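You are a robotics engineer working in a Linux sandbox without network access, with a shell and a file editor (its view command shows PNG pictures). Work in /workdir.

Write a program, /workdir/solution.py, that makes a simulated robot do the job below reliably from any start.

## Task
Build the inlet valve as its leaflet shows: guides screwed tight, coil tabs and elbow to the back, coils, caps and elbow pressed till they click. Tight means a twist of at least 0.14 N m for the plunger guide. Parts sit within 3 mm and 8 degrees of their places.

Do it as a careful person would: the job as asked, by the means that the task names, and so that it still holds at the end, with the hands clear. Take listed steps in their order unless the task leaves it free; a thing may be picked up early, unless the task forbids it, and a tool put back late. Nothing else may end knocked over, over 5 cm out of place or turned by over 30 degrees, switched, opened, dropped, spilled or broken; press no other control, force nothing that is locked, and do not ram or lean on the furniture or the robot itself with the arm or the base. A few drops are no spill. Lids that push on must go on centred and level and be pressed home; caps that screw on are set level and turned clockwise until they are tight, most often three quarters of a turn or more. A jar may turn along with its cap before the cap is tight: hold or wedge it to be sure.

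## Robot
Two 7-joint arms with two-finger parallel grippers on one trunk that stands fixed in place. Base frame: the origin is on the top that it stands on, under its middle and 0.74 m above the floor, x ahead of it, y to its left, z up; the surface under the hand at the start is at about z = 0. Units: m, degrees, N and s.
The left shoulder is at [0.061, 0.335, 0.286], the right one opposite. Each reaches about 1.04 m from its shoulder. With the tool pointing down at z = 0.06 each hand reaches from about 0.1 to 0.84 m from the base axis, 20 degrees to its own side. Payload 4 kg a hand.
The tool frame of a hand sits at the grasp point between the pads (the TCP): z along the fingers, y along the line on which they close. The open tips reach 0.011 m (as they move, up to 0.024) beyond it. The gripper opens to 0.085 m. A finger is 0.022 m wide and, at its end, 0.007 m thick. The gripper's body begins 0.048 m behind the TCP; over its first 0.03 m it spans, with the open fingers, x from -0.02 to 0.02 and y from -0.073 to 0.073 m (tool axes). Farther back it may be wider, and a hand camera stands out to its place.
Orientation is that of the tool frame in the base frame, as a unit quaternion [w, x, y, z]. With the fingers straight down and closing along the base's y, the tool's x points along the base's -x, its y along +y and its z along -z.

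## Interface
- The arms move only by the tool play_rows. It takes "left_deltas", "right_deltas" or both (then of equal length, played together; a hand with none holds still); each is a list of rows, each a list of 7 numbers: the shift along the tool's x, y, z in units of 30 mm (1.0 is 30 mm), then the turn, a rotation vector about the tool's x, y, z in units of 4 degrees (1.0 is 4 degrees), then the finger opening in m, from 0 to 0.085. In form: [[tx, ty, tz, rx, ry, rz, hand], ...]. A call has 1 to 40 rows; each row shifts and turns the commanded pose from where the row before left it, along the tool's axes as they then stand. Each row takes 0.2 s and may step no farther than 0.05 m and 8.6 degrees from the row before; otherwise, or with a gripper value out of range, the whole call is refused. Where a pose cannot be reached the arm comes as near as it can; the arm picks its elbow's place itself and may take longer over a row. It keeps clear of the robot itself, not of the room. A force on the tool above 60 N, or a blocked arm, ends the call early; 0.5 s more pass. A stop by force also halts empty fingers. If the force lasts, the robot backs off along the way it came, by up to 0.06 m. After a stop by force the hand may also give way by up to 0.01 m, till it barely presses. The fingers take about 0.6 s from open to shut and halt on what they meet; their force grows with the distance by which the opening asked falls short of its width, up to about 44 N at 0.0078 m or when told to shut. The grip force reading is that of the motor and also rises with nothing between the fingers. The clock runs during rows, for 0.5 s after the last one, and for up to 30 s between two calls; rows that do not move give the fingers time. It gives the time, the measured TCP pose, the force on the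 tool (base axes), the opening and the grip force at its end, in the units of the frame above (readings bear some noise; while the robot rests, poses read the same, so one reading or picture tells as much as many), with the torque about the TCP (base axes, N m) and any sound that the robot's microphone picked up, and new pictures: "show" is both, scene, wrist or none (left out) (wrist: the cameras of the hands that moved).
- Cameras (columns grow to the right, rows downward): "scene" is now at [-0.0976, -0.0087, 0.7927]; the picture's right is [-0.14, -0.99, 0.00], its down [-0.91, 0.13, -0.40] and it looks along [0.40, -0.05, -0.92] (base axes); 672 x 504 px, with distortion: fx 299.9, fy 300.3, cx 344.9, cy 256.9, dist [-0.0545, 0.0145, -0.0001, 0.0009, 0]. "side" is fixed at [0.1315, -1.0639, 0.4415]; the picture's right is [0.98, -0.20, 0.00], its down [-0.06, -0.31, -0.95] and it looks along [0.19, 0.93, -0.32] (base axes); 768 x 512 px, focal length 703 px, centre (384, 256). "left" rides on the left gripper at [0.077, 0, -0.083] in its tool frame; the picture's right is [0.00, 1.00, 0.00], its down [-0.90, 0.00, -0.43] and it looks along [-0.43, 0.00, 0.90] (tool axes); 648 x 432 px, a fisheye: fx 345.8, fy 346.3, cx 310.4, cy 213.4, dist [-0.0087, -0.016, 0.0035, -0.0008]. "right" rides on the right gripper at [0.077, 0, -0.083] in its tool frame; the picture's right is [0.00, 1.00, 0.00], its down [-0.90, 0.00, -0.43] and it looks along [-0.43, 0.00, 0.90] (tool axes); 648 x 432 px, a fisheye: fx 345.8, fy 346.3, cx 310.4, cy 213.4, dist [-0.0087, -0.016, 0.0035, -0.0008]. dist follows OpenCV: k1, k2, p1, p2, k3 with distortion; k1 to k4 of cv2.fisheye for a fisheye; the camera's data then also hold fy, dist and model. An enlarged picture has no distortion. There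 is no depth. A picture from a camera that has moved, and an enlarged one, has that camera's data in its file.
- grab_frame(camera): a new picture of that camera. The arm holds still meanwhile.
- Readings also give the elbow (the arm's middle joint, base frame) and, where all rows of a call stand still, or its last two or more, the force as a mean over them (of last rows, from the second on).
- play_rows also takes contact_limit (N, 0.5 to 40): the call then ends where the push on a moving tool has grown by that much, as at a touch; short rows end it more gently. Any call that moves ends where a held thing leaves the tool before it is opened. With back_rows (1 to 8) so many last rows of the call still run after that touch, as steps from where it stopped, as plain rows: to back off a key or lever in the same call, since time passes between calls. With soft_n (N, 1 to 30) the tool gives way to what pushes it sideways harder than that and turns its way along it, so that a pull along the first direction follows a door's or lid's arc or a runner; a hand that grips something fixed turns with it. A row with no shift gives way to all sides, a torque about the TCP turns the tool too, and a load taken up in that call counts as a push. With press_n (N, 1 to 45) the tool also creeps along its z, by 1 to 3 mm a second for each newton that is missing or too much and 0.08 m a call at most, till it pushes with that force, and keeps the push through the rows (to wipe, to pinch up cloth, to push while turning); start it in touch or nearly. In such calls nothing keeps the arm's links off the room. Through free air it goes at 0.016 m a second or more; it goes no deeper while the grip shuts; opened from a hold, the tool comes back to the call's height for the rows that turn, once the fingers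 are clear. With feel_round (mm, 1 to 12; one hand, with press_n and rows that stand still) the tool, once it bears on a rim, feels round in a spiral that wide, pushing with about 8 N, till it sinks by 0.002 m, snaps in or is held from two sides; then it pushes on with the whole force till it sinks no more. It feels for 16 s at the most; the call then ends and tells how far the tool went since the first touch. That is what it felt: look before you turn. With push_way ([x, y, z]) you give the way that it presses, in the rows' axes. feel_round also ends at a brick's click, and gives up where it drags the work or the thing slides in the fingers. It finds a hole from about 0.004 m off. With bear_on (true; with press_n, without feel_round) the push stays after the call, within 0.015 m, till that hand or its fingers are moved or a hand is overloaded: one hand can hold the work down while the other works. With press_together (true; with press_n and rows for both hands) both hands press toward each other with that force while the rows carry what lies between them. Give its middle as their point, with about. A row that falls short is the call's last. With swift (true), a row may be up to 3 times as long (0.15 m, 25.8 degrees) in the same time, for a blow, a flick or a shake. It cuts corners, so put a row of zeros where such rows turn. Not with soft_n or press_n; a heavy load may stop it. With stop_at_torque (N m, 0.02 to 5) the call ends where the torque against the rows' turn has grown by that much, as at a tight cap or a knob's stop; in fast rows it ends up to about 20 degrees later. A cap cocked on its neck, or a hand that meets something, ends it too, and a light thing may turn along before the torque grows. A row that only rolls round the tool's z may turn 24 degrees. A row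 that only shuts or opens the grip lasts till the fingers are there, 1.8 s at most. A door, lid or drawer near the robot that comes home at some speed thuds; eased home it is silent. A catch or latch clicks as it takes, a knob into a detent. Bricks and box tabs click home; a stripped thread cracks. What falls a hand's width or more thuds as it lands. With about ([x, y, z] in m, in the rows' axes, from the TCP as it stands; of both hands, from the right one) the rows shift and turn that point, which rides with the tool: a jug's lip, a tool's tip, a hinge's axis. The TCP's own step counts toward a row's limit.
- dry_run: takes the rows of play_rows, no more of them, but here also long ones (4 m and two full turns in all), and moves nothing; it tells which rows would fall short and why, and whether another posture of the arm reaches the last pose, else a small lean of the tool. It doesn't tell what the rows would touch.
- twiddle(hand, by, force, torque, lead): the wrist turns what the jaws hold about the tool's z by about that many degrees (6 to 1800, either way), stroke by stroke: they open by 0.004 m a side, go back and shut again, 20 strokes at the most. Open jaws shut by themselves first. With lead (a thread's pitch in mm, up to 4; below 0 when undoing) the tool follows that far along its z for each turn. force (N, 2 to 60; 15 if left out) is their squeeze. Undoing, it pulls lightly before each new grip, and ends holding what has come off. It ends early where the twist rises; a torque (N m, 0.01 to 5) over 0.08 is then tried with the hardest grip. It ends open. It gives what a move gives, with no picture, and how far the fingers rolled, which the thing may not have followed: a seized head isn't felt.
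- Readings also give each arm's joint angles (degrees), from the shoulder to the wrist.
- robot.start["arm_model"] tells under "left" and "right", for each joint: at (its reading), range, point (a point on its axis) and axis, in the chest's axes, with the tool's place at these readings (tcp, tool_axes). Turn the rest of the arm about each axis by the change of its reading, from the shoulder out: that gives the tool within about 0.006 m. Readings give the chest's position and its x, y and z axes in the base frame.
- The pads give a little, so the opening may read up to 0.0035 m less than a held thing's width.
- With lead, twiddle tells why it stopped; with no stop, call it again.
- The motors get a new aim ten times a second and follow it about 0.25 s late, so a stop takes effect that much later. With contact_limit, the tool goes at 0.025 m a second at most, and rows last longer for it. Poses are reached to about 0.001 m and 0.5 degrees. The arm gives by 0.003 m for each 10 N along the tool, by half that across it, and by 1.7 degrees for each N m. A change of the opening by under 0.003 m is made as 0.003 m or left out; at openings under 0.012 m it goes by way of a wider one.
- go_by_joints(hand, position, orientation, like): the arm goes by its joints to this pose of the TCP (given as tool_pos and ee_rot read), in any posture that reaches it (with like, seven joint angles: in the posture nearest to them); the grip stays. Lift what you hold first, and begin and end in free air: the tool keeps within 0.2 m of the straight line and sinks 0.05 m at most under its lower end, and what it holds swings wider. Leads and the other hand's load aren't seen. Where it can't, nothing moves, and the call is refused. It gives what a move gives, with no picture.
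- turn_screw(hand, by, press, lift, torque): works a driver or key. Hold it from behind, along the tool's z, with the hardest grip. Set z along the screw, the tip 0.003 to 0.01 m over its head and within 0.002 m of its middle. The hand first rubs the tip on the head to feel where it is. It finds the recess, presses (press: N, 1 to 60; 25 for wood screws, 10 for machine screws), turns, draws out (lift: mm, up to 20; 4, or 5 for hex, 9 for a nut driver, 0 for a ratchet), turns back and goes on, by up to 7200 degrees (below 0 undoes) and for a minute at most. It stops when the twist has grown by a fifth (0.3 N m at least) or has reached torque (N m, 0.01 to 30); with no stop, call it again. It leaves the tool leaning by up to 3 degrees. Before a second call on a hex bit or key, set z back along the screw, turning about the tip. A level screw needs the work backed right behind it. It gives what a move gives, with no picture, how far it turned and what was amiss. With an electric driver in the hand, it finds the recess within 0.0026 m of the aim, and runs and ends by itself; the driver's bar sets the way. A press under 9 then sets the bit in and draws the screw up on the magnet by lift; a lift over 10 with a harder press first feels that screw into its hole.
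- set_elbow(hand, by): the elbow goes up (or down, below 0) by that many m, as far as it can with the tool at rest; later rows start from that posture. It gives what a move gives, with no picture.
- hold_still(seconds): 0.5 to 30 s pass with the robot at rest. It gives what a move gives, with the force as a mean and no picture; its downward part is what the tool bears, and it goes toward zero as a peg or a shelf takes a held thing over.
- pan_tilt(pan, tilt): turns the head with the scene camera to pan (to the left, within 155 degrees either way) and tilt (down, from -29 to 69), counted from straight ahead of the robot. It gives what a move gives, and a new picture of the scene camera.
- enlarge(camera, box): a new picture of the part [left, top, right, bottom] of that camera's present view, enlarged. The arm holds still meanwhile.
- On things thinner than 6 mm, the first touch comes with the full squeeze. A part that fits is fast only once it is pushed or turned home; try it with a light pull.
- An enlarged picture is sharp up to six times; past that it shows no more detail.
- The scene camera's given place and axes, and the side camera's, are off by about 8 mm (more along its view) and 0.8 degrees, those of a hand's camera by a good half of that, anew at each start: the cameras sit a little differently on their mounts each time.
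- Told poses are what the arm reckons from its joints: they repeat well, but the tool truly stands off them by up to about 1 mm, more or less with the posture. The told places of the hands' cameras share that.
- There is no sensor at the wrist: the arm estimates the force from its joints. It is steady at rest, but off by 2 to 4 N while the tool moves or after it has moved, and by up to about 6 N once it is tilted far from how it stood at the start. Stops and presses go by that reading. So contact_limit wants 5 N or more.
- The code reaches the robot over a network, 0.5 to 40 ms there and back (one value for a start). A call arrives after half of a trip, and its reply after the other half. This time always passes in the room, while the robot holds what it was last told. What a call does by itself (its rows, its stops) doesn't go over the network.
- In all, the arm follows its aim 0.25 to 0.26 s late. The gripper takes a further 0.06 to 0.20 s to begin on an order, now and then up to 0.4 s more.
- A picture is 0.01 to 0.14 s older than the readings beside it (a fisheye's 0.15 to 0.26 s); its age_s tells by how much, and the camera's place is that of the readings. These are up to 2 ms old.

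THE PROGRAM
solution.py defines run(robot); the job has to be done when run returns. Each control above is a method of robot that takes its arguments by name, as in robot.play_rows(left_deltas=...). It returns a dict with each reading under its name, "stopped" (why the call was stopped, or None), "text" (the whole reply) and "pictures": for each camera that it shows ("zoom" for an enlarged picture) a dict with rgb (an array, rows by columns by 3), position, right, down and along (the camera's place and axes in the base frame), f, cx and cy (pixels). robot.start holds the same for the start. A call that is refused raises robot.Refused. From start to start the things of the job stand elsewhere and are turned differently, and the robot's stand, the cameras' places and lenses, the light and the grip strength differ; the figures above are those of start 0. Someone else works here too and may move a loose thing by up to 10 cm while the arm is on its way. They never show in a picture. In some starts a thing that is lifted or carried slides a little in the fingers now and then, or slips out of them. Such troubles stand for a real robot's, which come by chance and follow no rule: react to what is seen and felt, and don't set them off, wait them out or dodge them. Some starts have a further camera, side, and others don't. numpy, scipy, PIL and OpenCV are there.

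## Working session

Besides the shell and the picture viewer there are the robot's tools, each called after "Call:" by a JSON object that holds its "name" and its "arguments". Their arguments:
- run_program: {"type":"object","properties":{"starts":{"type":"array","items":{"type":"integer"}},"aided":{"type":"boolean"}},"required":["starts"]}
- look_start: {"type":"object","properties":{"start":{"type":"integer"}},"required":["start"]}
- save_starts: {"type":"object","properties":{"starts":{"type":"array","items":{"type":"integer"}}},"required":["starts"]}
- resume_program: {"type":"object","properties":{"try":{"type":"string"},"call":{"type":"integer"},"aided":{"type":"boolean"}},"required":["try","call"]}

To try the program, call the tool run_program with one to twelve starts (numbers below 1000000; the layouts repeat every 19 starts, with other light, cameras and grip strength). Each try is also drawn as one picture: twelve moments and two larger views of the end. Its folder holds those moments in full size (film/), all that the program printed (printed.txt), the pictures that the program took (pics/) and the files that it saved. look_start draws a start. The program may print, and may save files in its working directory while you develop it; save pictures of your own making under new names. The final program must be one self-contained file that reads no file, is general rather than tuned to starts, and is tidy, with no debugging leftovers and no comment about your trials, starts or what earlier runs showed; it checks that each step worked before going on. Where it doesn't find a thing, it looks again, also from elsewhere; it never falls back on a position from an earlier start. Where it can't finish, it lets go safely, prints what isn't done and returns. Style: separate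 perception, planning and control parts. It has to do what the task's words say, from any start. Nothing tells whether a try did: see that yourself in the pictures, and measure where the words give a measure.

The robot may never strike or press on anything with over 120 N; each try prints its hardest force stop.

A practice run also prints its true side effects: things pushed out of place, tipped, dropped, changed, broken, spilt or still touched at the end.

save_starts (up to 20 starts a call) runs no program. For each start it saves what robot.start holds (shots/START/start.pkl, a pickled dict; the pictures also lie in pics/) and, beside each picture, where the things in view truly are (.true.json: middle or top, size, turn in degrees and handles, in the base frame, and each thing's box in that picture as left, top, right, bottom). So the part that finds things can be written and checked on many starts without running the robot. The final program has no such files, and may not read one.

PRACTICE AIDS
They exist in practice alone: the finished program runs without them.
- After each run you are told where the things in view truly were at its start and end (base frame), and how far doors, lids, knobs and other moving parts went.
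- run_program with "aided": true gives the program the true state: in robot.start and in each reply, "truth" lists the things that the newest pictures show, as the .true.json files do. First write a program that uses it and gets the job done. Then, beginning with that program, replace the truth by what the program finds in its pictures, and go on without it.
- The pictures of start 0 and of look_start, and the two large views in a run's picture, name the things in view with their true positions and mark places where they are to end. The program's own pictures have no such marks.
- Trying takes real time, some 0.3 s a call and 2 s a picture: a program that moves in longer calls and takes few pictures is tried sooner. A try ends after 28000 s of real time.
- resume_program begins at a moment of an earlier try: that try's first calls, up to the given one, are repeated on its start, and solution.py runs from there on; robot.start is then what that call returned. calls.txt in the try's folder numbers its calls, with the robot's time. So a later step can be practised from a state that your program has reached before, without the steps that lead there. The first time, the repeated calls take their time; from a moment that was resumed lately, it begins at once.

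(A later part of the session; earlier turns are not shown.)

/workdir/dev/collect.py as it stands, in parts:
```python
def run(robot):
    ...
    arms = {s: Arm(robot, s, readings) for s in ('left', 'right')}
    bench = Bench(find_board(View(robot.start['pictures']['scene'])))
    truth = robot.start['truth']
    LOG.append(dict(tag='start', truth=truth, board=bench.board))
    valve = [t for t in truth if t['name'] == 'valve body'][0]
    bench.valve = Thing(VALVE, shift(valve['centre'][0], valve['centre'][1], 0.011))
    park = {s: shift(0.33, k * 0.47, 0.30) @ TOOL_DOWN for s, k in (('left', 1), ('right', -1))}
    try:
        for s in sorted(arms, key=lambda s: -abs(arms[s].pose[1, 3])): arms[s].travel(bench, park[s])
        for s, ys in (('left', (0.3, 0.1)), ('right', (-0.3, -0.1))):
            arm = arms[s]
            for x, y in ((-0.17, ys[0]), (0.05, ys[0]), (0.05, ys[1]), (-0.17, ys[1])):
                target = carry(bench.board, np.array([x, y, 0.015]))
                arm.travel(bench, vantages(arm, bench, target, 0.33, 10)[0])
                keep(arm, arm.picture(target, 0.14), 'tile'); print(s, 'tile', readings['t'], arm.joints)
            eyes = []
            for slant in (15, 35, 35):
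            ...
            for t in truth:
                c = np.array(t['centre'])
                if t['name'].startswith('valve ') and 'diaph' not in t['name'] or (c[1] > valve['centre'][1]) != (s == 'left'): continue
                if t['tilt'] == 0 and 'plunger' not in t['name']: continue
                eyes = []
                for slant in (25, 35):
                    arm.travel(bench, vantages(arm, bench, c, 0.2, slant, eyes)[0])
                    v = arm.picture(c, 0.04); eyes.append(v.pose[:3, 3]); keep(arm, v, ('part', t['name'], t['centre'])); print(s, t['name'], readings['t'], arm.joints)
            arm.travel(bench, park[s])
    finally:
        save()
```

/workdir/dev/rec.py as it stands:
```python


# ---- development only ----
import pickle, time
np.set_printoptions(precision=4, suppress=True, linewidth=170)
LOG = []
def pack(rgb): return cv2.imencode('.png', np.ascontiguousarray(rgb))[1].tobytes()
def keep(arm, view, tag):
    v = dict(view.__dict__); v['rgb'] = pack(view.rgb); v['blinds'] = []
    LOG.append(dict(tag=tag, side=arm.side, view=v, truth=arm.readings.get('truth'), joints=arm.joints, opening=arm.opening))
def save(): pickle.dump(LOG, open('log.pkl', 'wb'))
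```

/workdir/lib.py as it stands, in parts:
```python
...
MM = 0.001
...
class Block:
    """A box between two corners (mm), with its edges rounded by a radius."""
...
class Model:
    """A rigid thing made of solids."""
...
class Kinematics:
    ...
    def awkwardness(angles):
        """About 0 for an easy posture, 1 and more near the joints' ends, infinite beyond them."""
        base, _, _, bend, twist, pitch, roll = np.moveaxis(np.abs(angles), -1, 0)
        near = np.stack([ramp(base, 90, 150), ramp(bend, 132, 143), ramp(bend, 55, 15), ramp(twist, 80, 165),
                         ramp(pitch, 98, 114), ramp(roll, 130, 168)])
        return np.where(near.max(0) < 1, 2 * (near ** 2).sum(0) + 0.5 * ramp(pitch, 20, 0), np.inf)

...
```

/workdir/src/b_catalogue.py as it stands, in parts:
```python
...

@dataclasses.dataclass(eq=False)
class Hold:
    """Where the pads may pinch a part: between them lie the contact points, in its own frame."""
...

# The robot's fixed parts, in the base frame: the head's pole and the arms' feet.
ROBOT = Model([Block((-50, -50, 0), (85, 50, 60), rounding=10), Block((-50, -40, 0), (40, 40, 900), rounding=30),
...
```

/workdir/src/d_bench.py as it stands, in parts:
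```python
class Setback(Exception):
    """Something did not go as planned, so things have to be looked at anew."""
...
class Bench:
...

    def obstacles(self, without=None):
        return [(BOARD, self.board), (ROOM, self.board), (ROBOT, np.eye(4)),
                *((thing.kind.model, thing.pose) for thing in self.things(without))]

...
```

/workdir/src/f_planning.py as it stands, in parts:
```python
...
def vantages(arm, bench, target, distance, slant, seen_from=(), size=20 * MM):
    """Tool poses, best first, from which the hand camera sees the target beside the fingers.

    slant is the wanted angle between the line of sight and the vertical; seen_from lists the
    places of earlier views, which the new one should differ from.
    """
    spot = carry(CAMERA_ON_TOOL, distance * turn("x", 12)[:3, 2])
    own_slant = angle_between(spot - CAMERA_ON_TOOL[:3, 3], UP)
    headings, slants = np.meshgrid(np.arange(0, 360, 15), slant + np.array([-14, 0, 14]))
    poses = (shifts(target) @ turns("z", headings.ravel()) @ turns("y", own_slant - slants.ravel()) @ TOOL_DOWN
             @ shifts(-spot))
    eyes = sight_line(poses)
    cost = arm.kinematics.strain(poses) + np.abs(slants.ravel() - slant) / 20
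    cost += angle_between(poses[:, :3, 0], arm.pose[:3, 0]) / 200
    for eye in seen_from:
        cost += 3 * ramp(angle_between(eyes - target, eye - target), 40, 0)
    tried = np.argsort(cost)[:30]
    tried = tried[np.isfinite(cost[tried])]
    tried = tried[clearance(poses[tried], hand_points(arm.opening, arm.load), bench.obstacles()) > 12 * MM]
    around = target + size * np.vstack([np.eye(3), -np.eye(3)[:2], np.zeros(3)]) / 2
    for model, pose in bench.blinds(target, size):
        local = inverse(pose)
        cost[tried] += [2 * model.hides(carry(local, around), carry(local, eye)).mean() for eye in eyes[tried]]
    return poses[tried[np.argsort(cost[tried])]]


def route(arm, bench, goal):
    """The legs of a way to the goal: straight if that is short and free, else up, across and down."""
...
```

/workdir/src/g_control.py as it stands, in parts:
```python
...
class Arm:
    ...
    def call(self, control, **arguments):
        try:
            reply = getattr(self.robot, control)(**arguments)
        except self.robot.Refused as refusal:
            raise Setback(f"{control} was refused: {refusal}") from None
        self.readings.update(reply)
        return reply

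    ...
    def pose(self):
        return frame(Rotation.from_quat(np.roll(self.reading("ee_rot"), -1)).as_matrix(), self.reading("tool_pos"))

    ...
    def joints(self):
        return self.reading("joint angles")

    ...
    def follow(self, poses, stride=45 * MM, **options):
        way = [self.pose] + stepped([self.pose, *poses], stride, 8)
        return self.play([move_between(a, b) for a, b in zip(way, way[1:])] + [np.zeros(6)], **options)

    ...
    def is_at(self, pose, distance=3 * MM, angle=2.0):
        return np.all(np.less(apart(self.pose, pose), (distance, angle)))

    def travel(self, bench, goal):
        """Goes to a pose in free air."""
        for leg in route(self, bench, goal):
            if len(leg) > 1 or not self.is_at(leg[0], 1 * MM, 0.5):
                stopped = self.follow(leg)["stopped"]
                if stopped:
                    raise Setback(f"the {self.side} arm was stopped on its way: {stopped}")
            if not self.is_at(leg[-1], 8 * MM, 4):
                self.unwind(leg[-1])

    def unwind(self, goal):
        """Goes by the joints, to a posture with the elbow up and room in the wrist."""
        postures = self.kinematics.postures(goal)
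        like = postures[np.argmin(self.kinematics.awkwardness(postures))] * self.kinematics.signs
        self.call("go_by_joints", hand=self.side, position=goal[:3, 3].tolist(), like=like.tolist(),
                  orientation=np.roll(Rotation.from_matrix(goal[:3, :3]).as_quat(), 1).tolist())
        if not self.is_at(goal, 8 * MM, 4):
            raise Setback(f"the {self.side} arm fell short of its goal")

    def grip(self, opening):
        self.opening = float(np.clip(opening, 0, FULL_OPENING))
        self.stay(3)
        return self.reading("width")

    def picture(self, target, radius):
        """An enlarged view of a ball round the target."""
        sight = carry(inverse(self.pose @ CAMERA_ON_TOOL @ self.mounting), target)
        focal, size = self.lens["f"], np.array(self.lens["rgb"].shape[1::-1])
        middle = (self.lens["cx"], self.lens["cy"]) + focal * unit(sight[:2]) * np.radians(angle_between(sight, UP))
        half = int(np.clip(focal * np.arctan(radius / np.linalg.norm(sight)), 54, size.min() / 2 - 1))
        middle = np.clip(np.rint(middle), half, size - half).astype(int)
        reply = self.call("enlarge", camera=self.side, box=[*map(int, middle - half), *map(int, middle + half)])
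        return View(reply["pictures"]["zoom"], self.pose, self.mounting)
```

Call:
{"name": "run_program", "arguments": {"starts": [1,9], "aided": true}}

```text
start 1: the program ran to its end; ended at 180 s after 76 calls; force stops 0; side effects: none; picture: runs/017_start1/film.png
truly, at the start (base frame, m): valve diaphragm middle [0.259, 0.273, 0.019], turned -165.0 degrees; steel plunger middle [0.166, -0.135, 0.004], turned -90.0 degrees; filter screen middle [0.31, 0.276, 0.021], turned 25.0 degrees; valve diaphragm middle [0.333, -0.13, 0.019], turned 8.0 degrees; steel plunger middle [0.312, 0.22, 0.026], turned -29.0 degrees; filter screen middle [0.401, -0.225, 0.021], turned 7.0 degrees; plunger guide middle [0.26, 0.122, 0.025], turned -3.0 degrees; red coil middle [0.15, -0.317, 0.016], turned 99.0 degrees; red dust cap middle [0.164, 0.111, 0.017], turned 57.0 degrees; plunger guide middle [0.282, -0.172, 0.025], turned -88.0 degrees; blue coil middle [0.426, -0.041, 0.027], turned -30.0 degrees; blue dust cap middle [0.299, -0.361, 0.028], turned -22.0 degrees; outlet elbow middle [0.451, 0.134, 0.02], turned 69.0 degrees; valve leaflet middle [0.617, -0.287, 0.133], turned -90.0 degrees; valve job board middle [0.341, -0.03, 0.017], turned -90.0 degrees; valve body middle [0.271, -0.03, 0.034], turned -90.0 degrees
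truly, at the end (base frame, m): valve diaphragm middle [0.259, 0.273, 0.019], turned -165.0 degrees; steel plunger middle [0.166, -0.135, 0.004], turned -90.0 degrees; filter screen middle [0.31, 0.276, 0.021], turned 25.0 degrees; valve diaphragm middle [0.333, -0.13, 0.019], turned 8.0 degrees; steel plunger middle [0.312, 0.22, 0.026], turned -29.0 degrees; filter screen middle [0.401, -0.225, 0.021], turned 7.0 degrees; plunger guide middle [0.26, 0.122, 0.025], turned -3.0 degrees; red coil middle [0.15, -0.317, 0.016], turned 99.0 degrees; red dust cap middle [0.164, 0.111, 0.017], turned 57.0 degrees; plunger guide middle [0.282, -0.172, 0.025], turned -88.0 degrees; blue coil middle [0.426, -0.041, 0.027], turned -30.0 degrees; blue dust cap middle [0.299, -0.361, 0.028], turned -22.0 degrees; outlet elbow middle [0.451, 0.134, 0.02], turned 69.0 degrees; valve leaflet middle [0.617, -0.287, 0.133], turned -90.0 degrees
left tile 53.1 [ 42.  -24.1  18.2 133.8   4.4  71.2 123.4]
left tile 56.5 [ 32.9   9.9  35.2 107.9  -9.1  67.  140.9]
left tile 58.9 [ 52.1  18.   26.2  97.  -11.9  68.5 112.8]
left tile 61.4 [ 73.9  -3.5  13.3 121.   -2.7  61.5  75.8]
left valve 63.1 [ 71.3  22.4  17.9 103.5  -6.4  55.4  83.9]
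left valve 68.7 [ 73.1  43.6  39.6  77.9 -28.5  89.6  -1. ]
left valve 72.9 [ 77.4  31.6  56.5 108.1 -48.8  72.  -44.4]
left steel plunger 76.3 [ 64.5  23.8  66.3 129.3 -36.5  55.6 -18.2]
left steel plunger 80.4 [ 59.9  30.5  42.  113.2 -11.8  63.8  33.6]
left plunger guide 83.0 [ 77.3  22.2  40.8 121.6 -15.5  53.8  18.3]
left plunger guide 87.2 [ 64.9  25.4  56.7 128.2 -44.9  61.2 -23. ]
left outlet elbow 98.4 [ 42.5  25.5  14.5 111.3   3.6  35.6 132.4]
left outlet elbow 110.7 [ 54.9  35.6  63.  119.4 -65.8  59.8 -59.1]
right tile 136.0 [ 11.1 -23.8   8.5 134.2   1.1  71.6 131. ]
right tile 139.4 [  9.7   7.9  14.1 108.9  -5.4  65.3 126.6]
right tile 142.8 [ 30.2  14.3   2.1 100.5  -4.2  65.4  93.6]
right tile 145.3 [ 43.7  -8.  -11.2 124.5  -5.1  62.   67.5]
right valve 146.9 [ 47.7  16.7  -6.9 111.8   4.   52.5  63.2]
right valve 153.6 [ 52.5  32.8  14.1  90.8 -16.6  77.8 -17.7]
right valve 157.8 [ 51.7  16.   26.3 120.5 -37.1  53.1 -61.2]
right steel plunger 161.4 [ 63.5  14.9   9.7 134.2 -10.3  42.5 -15.4]
right steel plunger 164.3 [ 74.1  22.5  -3.5 125.9  14.3  51.7  16.4]
right plunger guide 166.9 [ 45.8  14.4   0.9 128.2  13.6  44.   49.8]
right plunger guide 171.0 [ 42.6  26.5  18.5 112.9 -12.6  63.9  -1.6]

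start 9: the program crashed; ended at 130 s after 62 calls; force stops 0; side effects: none; picture: runs/017_start9/film.png
truly, at the start (base frame, m): valve diaphragm middle [0.16, 0.251, 0.009], turned 105.0 degrees; steel plunger middle [0.165, -0.104, 0.004], turned 88.0 degrees; filter screen middle [0.319, 0.173, 0.021], turned 77.0 degrees; valve diaphragm middle [0.379, -0.171, 0.019], turned 169.0 degrees; steel plunger middle [0.336, 0.236, 0.026], turned -64.0 degrees; filter screen middle [0.417, -0.066, 0.021], turned -169.0 degrees; plunger guide middle [0.165, 0.313, 0.014], turned -125.0 degrees; red coil middle [0.155, -0.031, 0.016], turned -38.0 degrees; red dust cap middle [0.144, 0.175, 0.016], turned 101.0 degrees; plunger guide middle [0.175, -0.299, 0.021], turned -179.0 degrees; blue coil middle [0.416, 0.093, 0.027], turned 167.0 degrees; blue dust cap middle [0.388, -0.26, 0.028], turned 43.0 degrees; outlet elbow middle [0.374, 0.297, 0.02], turned 171.0 degrees; valve body middle [0.271, 0.02, 0.034], turned -90.0 degrees; valve job board middle [0.341, 0.02, 0.017], turned -90.0 degrees; valve leaflet middle [0.611, -0.25, 0.133], turned -90.0 degrees
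truly, at the end (base frame, m): valve diaphragm middle [0.16, 0.251, 0.009], turned 105.0 degrees; steel plunger middle [0.165, -0.104, 0.004], turned 88.0 degrees; filter screen middle [0.319, 0.173, 0.021], turned 77.0 degrees; valve diaphragm middle [0.379, -0.171, 0.019], turned 169.0 degrees; steel plunger middle [0.336, 0.236, 0.026], turned -64.0 degrees; filter screen middle [0.417, -0.066, 0.021], turned -169.0 degrees; plunger guide middle [0.165, 0.313, 0.014], turned -125.0 degrees; red coil middle [0.155, -0.031, 0.016], turned -38.0 degrees; red dust cap middle [0.144, 0.175, 0.016], turned 101.0 degrees; plunger guide middle [0.175, -0.299, 0.021], turned -179.0 degrees; blue coil middle [0.416, 0.093, 0.027], turned 167.0 degrees; blue dust cap middle [0.388, -0.26, 0.028], turned 43.0 degrees; outlet elbow middle [0.374, 0.297, 0.02], turned 171.0 degrees; valve body middle [0.271, 0.02, 0.034], turned -90.0 degrees; valve job board middle [0.341, 0.02, 0.017], turned -90.0 degrees; valve leaflet middle [0.611, -0.25, 0.133], turned -90.0 degrees
.8  73.2 160.8]
left tile 39.5 [139.   -9.9 141.6 109.    3.3  65.6 121.6]
left tile 41.9 [161.  -20.2 122.6 102.9  14.8  66.2  77.2]
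left tile 45.3 [155.3  25.6 130.3 127.  -23.8  72.5 105.7]
left valve 47.1 [105.9  32.4  76.2 112.8 -34.4  63.3 104.9]
left valve 52.7 [ 84.4  54.4  79.2  90.5 -48.5 101.4  15. ]
left valve 56.0 [ 88.5  53.2 100.  120.4 -63.3  98.5 -28.3]
left valve diaphragm 61.3 [ 88.6  42.6  82.5 135.7 -31.5  68.   50.7]
left valve diaphragm 65.0 [115.4  41.4  64.2 131.5 -16.3  59.1  53.7]
left steel plunger 67.0 [ 76.3  25.3  64.1 126.6 -15.9  45.9  87.4]
left steel plunger 71.0 [ 57.9  47.3  73.7 110.1 -38.2  82.5  33.2]
left plunger guide 74.1 [ 59.4  38.2  82.6 138.7 -28.4  65.2  48.3]
left plunger guide 77.3 [ 91.2  41.9  69.1 134.  -17.8  60.3  55.2]
left red dust cap 78.7 [108.8  38.   69.8 126.6 -27.   67.8  41. ]
left red dust cap 81.1 [ 94.4  36.9  85.7 137.7 -40.1  71.4  21.8]
left outlet elbow 84.4 [ 54.3  41.8  76.6 117.6 -39.   69.4  42. ]
left outlet elbow 87.6 [ 37.3  48.7  87.3 126.2 -59.3  86.6  -8.9]
right tile 110.1 [ 49.3 -23.9  19.9 133.5   5.1  71.  117. ]
right tile 112.5 [ 39.1  10.2  40.2 108.1  -9.6  66.8 139.9]
right tile 115.9 [ 58.1  19.8  34.3  96.  -15.6  69.7 115.1]
right tile 119.2 [ 80.8  -2.7  19.3 120.   -2.7  61.4  74.8]
right valve 121.2 [ 75.8  21.9  25.  105.5  -9.7  55.   88.1]
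Traceback (most recent call last):
  File "solution.py", line 947, in run
    arm.travel(bench, vantages(arm, bench, target, 0.24, slant, eyes)[0])
    ~~~~~~~~~~^^^^^^^^^^^^^^^^^^^^^^^^^^^^^^^^^^^^^^^^^^^^^^^^^^^^^^^^^^^
  File "solution.py", line 891, in travel
    self.unwind(leg[-1])
    ~~~~~~~~~~~^^^^^^^^^
  File "solution.py", line 897, in unwind
    self.call("go_by_joints", hand=self.side, position=goal[:3, 3].tolist(), like=like.tolist(),
    ~~~~~~~~~^^^^^^^^^^^^^^^^^^^^^^^^^^^^^^^^^^^^^^^^^^^^^^^^^^^^^^^^^^^^^^^^^^^^^^^^^^^^^^^^^^^
  File "solution.py", line 848, in call
    raise Setback(f"{control} was refused: {refusal}") from None
<run_path>.Setback: go_by_joints was refused: it found no way there; nothing moved
```

```bash
cd /workdir; cat runs/017_start9/calls.txt | tr '\n' ';'; echo; cat runs/017_start1/calls.txt | tr '\n' ';'; ls -la --time-style=full-iso runs/017_start1 runs/017_start9 | head -30; head -5 runs/017_start9/printed.txt; python3 -c "
import pickle,numpy as np
for i in range(19):
    s=pickle.load(open(f'shots/{i}/start.pkl','rb')); print(i,s['left_tool_pos'],s['left_joint angles'],s['right_tool_pos'],s['right_joint angles'])
"
```

```text
1 2.6 s play_rows;2 11.2 s play_rows;3 18.8 s play_rows;4 19.7 s play_rows;5 28.3 s play_rows;6 36.2 s play_rows;7 37.1 s play_rows;8 37.1 s enlarge;9 39.5 s play_rows;10 39.5 s enlarge;11 41.9 s play_rows;12 42.0 s enlarge;13 44.4 s play_rows;14 45.3 s play_rows;15 45.3 s enlarge;16 47.1 s play_rows;17 47.1 s enlarge;18 52.7 s play_rows;19 52.8 s enlarge;20 56.0 s play_rows;21 56.0 s enlarge;22 60.4 s play_rows;23 61.3 s play_rows;24 61.3 s enlarge;25 64.0 s play_rows;26 65.0 s play_rows;27 65.0 s enlarge;28 67.0 s play_rows;29 67.0 s enlarge;30 71.0 s play_rows;31 71.0 s enlarge;32 73.2 s play_rows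;33 74.1 s play_rows;34 74.1 s enlarge;35 77.3 s play_rows;36 77.3 s enlarge;37 78.7 s play_rows;38 78.7 s enlarge;39 81.1 s play_rows;40 81.1 s enlarge;41 83.5 s play_rows;42 84.4 s play_rows;43 84.4 s enlarge;44 87.6 s play_rows;45 87.6 s enlarge;46 91.4 s play_rows;47 92.3 s play_rows;48 101.0 s play_rows;49 110.1 s play_rows;50 110.2 s enlarge;51 112.5 s play_rows;52 112.6 s enlarge;53 115.0 s play_rows;54 115.9 s play_rows;55 115.9 s enlarge;56 118.3 s play_rows;57 119.2 s play_rows;58 119.2 s enlarge;59 121.2 s play_rows;60 121.2 s enlarge;61 130.0 s play_rows;
1 8.7 s play_rows;2 17.3 s play_rows;3 18.4 s play_rows;4 19.4 s play_rows;5 28.0 s play_rows;6 35.9 s play_rows;7 36.9 s play_rows;8 45.5 s play_rows;9 53.1 s play_rows;10 53.1 s enlarge;11 55.5 s play_rows;12 56.5 s play_rows;13 56.5 s enlarge;14 58.9 s play_rows;15 59.0 s enlarge;16 61.4 s play_rows;17 61.5 s enlarge;18 63.1 s play_rows;19 63.1 s enlarge;20 68.7 s play_rows;21 68.8 s enlarge;22 72.0 s play_rows;23 72.9 s play_rows;24 73.0 s enlarge;25 75.4 s play_rows;26 76.3 s play_rows;27 76.4 s enlarge;28 80.4 s play_rows;29 80.4 s enlarge;30 82.1 s play_rows;31 83.0 s play_rows;32 83.0 s enlarge;33 86.3 s play_rows;34 87.2 s play_rows;35 87.2 s enlarge;36 95.9 s play_rows;37 97.5 s play_rows;38 98.4 s play_rows;39 98.4 s enlarge;40 107.1 s play_rows;41 110.7 s play_rows;42 110.7 s enlarge;43 114.3 s play_rows;44 115.2 s play_rows;45 116.8 s play_rows;46 125.4 s play_rows;47 133.4 s play_rows;48 136.0 s play_rows;49 136.0 s enlarge;50 138.4 s play_rows;51 139.4 s play_rows;52 139.4 s enlarge;53 141.8 s play_rows;54 142.8 s play_rows;55 142.8 s enlarge;56 145.3 s play_rows;57 145.3 s enlarge;58 146.9 s play_rows;59 147.0 s enlarge;60 152.6 s play_rows;61 153.6 s play_rows;62 153.6 s enlarge;63 156.8 s play_rows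;64 157.8 s play_rows;65 157.8 s enlarge;66 161.4 s play_rows;67 161.5 s enlarge;68 164.3 s play_rows;69 164.3 s enlarge;70 166.0 s play_rows;71 166.9 s play_rows;72 166.9 s enlarge;73 171.0 s play_rows;74 171.0 s enlarge;75 179.1 s play_rows;76 180.0 s play_rows;runs/017_start1:
total 13656
drwxr-xr-x  4 agent agent     4096 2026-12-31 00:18:41.970744665 +0000 .
drwxr-xr-x 19 agent agent     4096 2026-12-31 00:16:46.926739813 +0000 ..
-rw-r--r--  1 agent agent     1499 1970-01-01 00:00:00.000000000 +0000 calls.txt
drwxr-xr-x  2 agent agent     4096 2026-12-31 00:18:41.962744665 +0000 film
-rw-r--r--  1 agent agent  1518621 1970-01-01 00:00:00.000000000 +0000 film.png
-rw-r--r--  1 agent agent 12388636 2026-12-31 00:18:35.158744378 +0000 log.pkl
drwxr-xr-x  2 agent agent     4096 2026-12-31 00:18:31.045151192 +0000 pics
-rw-r--r--  1 agent agent     1533 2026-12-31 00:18:31.074744205 +0000 printed.txt
-rw-r--r--  1 agent agent    46462 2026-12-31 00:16:46.609937434 +0000 solution.py

runs/017_start9:
total 13848
drwxr-xr-x  4 agent agent     4096 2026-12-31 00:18:17.174743619 +0000 .
drwxr-xr-x 19 agent agent     4096 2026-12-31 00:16:46.926739813 +0000 ..
-rw-r--r--  1 agent agent     1180 1970-01-01 00:00:00.000000000 +0000 calls.txt
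drwxr-xr-x  2 agent agent     4096 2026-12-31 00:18:17.162743619 +0000 film
-rw-r--r--  1 agent agent  1527927 1970-01-01 00:00:00.000000000 +0000 film.png
-rw-r--r--  1 agent agent 12571347 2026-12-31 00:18:10.414743334 +0000 log.pkl
drwxr-xr-x  2 agent agent     4096 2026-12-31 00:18:05.462115764 +0000 pics
-rw-r--r--  1 agent agent     2543 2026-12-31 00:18:10.414743334 +0000 printed.txt
-rw-r--r--  1 agent agent    46462 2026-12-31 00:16:46.931836314 +0000 solution.py
left tile 37.1 [149.7  24.2 173.7 134.2  -3.8  73.2 160.8]
left tile 39.5 [139.   -9.9 141.6 109.    3.3  65.6 121.6]
left tile 41.9 [161.  -20.2 122.6 102.9  14.8  66.2  77.2]
left tile 45.3 [155.3  25.6 130.3 127.  -23.8  72.5 105.7]
left valve 47.1 [105.9  32.4  76.2 112.8 -34.4  63.3 104.9]
0 [0.4513, 0.0874, 0.2591] [13.5, 25.6, -27.5, 85.8, 12.2, 71.5, 137.5] [0.4518, -0.3024, 0.3339] [-46.4, 33.3, -85.3, 87.1, 33.2, 89.7, 141.9]
1 [0.4829, 0.2498, 0.2938] [-16.6, 22.1, -39.4, 86.8, 14.3, 76.1, 155.8] [0.4433, -0.1221, 0.3387] [6.6, 20.1, -32.0, 79.3, 10.6, 83.5, 141.8]
2 [0.452, 0.3017, 0.2778] [-24.4, 17.1, -37.2, 95.6, 10.9, 70.9, 164.8] [0.4485, -0.1019, 0.3133] [9.6, 22.7, -31.2, 80.4, 11.7, 80.1, 139.2]
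3 [0.4236, 0.1787, 0.3001] [-7.9, 16.6, -39.9, 92.5, 11.0, 74.8, 146.4] [0.4353, -0.148, 0.3062] [-4.4, 20.3, -42.5, 87.5, 13.9, 77.5, 140.6]
4 [0.4455, 0.1123, 0.3229] [2.1, 23.4, -41.5, 80.2, 15.4, 82.2, 136.7] [0.4523, -0.3011, 0.281] [-46.0, 40.1, -88.3, 94.6, 40.3, 85.4, 134.2]
5 [0.4533, 0.0794, 0.2908] [5.7, 28.3, -43.2, 80.2, 19.3, 78.8, 130.4] [0.4573, -0.2945, 0.3167] [-44.4, 35.4, -85.1, 88.7, 35.3, 88.1, 139.1]
6 [0.3834, 0.2536, 0.3375] [125.5, -33.4, 74.8, 99.1, 32.0, 90.6, 126.9] [0.4448, -0.116, 0.2692] [5.7, 23.5, -33.9, 88.3, 13.5, 72.3, 138.5]
7 [0.5356, 0.0927, 0.2903] [10.7, 34.8, -30.4, 65.8, 16.9, 83.6, 141.5] [0.418, -0.3484, 0.3125] [116.8, -40.7, 76.6, 99.1, 39.4, 91.6, 137.1]
8 [0.4583, 0.039, 0.3659] [27.6, 26.0, -14.9, 62.8, 6.5, 91.8, 139.1] [0.3624, -0.2836, 0.3408] [114.6, -31.9, 69.1, 102.3, 29.7, 90.2, 131.2]
9 [0.5135, 0.3547, 0.2623] [38.0, 33.3, 68.1, 88.8, -31.2, 79.2, -147.1] [0.3741, -0.0359, 0.3031] [37.6, 17.7, -7.4, 86.2, 2.3, 76.4, 134.8]
10 [0.4341, 0.6147, 0.3104] [-19.9, 23.3, 27.2, 78.4, -10.5, 80.7, -133.2] [0.3766, 0.0105, 0.3363] [46.7, 21.3, -0.5, 74.6, 0.3, 84.2, 132.7]
11 [0.488, 0.3929, 0.3395] [32.0, 23.6, 62.0, 81.9, -20.7, 86.9, -150.9] [0.4517, -0.0873, 0.2812] [12.0, 25.1, -30.0, 82.9, 12.7, 75.4, 137.2]
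12 [0.4196, 0.1882, 0.3326] [-2.5, 12.9, -30.2, 89.0, 6.6, 79.9, 151.8] [0.4991, -0.2156, 0.2958] [-22.0, 32.8, -62.4, 81.8, 28.9, 82.5, 139.9]
13 [0.4358, 0.3242, 0.3172] [-52.1, 39.3, -95.0, 92.4, 39.1, 91.2, 136.7] [0.4418, -0.1268, 0.3335] [1.6, 20.9, -38.6, 80.6, 13.0, 82.9, 140.0]
14 [0.4511, 0.0923, 0.2767] [12.0, 24.6, -29.2, 84.1, 12.4, 74.3, 137.9] [0.4846, -0.2459, 0.2932] [-30.3, 33.1, -69.4, 86.0, 31.1, 82.3, 139.9]
15 [0.46, 0.0044, 0.3657] [34.0, 29.2, -9.8, 57.3, 4.8, 93.8, 137.7] [0.4476, -0.378, 0.2973] [40.1, 18.3, 63.6, 96.0, -16.9, 76.2, -153.6]
16 [0.4284, 0.1669, 0.3219] [2.8, 15.2, -27.6, 87.9, 7.1, 78.7, 149.0] [0.4379, -0.1389, 0.3216] [-0.9, 20.0, -39.3, 84.1, 12.7, 80.3, 141.1]
17 [0.5211, 0.2457, 0.2884] [-24.3, 35.1, -61.5, 79.7, 30.6, 82.9, 143.7] [0.5006, -0.2948, 0.2619] [-31.3, 30.9, -57.0, 88.5, 26.5, 75.1, 151.1]
18 [0.4513, 0.3025, 0.2786] [-45.7, 34.2, -80.3, 95.1, 34.1, 80.3, 140.8] [0.3648, -0.0929, 0.3566] [23.3, 11.0, -17.9, 85.6, 3.4, 83.9, 138.7]
```

View /workdir/runs/017_start9/film.png

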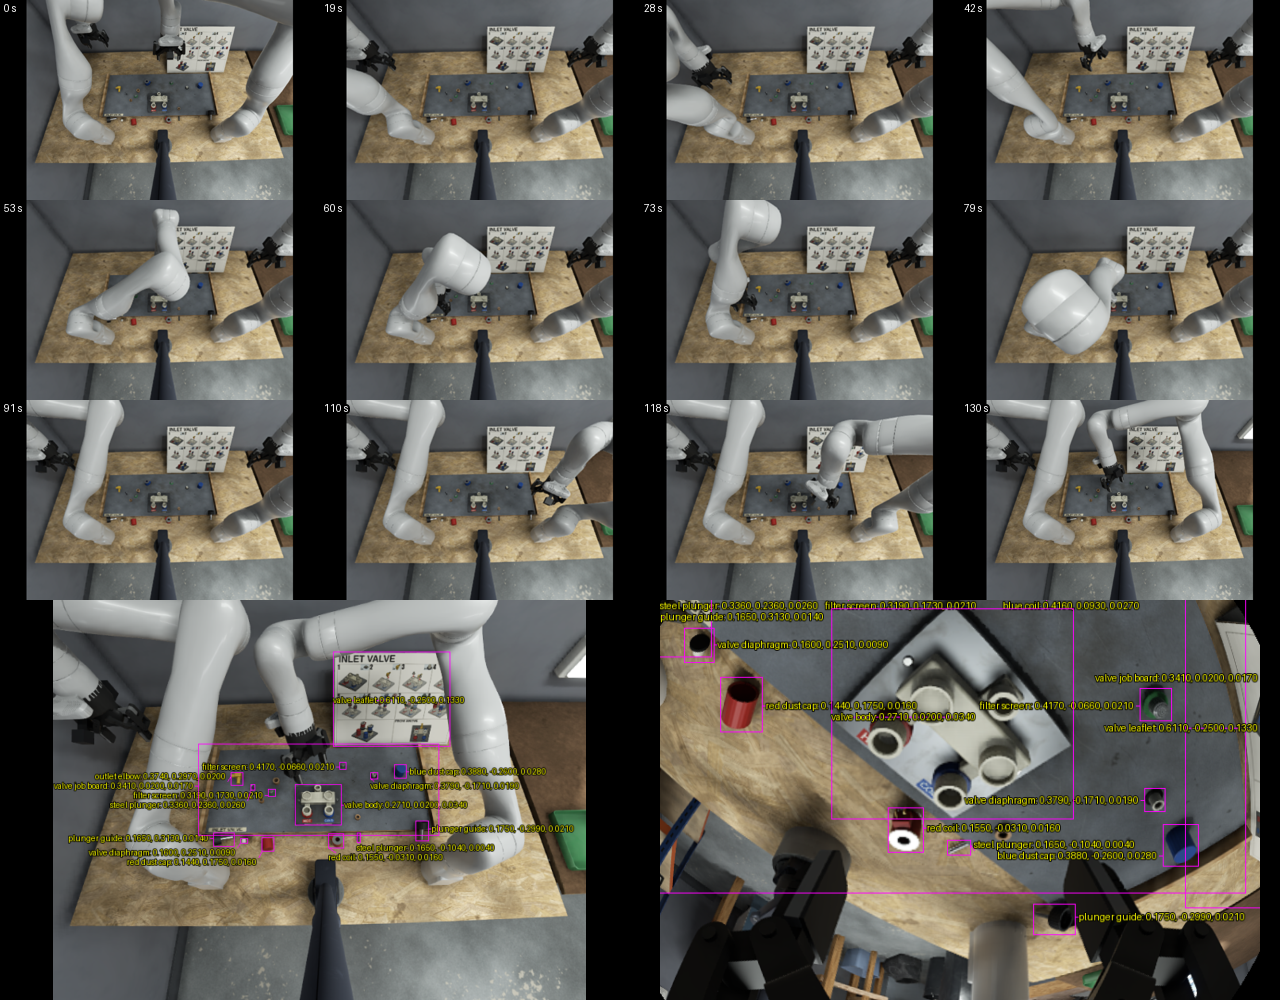

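```bash
cd /workdir; python3 - <<'E'
p='/workdir/src/b_catalogue.py'; s=open(p).read()
old=s[s.index("# The robot's fixed parts"):s.index("@dataclasses.dataclass(eq=False)\nclass Step")]
new='''# What each arm has to keep off, in the base frame: the head's pole, both arms' feet, the other arm at rest.
OUTWARD = {"left": 1, "right": -1}
ROBOT = {side: Model([Block((-50, -50, 0), (85, 50, 60), rounding=10),
                      Block((-50, -40, 0), (40, 40, 900), rounding=30),
                      *(Block((12, y - 48, -50), (108, y + 48, 340), rounding=47) for y in (-330, 330)),
                      Block((0, -sign * 280, 210), (420, -sign * 580, 800), rounding=80)], 0.05)
         for side, sign in OUTWARD.items()}


'''
s=s.replace(old,new); open(p,'w').write(s)
p='/workdir/src/d_bench.py'; s=open(p).read()
s=s.replace("def obstacles(self, without=None):","def obstacles(self, side, without=None):").replace("(ROBOT, np.eye(4))","(ROBOT[side], np.eye(4))"); open(p,'w').write(s)
p='/workdir/src/f_planning.py'; s=open(p).read()
s=s.replace("bench.obstacles()","bench.obstacles(arm.side)"); open(p,'w').write(s)
p='/workdir/src/g_control.py'; s=open(p).read()
old=s[s.index("    def travel("):s.index("    def grip(")]
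new='''    def travel(self, bench, goal):
        """Goes to a pose in free air."""
        for leg in route(self, bench, goal):
            if len(leg) == 1 and self.is_at(leg[0], 1 * MM, 0.5):
                continue
            for part in np.array_split(np.array(leg), 1 + len(leg) // 14):
                stopped = self.follow(part)["stopped"]
                if stopped:
                    raise Setback(f"the {self.side} arm was stopped on its way: {stopped}")
                self.raise_elbow()
            if not self.is_at(leg[-1], 5 * MM, 3):
                self.follow(leg[-1:])
            if not self.is_at(leg[-1], 5 * MM, 3):
                self.unwind(leg[-1])

    def raise_elbow(self):
        if abs(self.joints[2]) > 25:
            self.call("set_elbow", hand=self.side, by=0.3)

    def unwind(self, goal):
        """Goes by the joints, to a posture with the elbow up and room in the wrist."""
        postures = self.kinematics.postures(goal)
        like = postures[np.argmin(self.kinematics.awkwardness(postures))] * self.kinematics.signs
        self.call("go_by_joints", hand=self.side, position=goal[:3, 3].tolist(), like=like.tolist(),
                  orientation=np.roll(Rotation.from_matrix(goal[:3, :3]).as_quat(), 1).tolist())
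        if not self.is_at(goal, 5 * MM, 3):
            raise Setback(f"the {self.side} arm fell short of its goal")

    def resting_pose(self):
        roll = np.clip(self.joints[6] * self.kinematics.signs[6], -100, 100)
        return self.kinematics.pose(np.array([25 * OUTWARD[self.side], 0, 0, 100, 0, 80, roll]))

'''
s=s.replace(old,new); open(p,'w').write(s)
p='/workdir/dev/collect.py'; s=open(p).read()
s=s.replace("for s in sorted(arms, key=lambda s: -abs(arms[s].pose[1, 3])): arms[s].travel(bench, park[s])","for s in arms: arms[s].unwind(arms[s].resting_pose()); print(arms[s].pose[:3,3], arms[s].joints, readings['t'])")
s=s.replace("arm.travel(bench, park[s])","arm.travel(bench, arm.resting_pose()); print('park', arm.joints, readings['t'])")
open(p,'w').write(s)
E
sh build.sh dev/rec.py dev/collect.py
```

```text
976 solution.py
```

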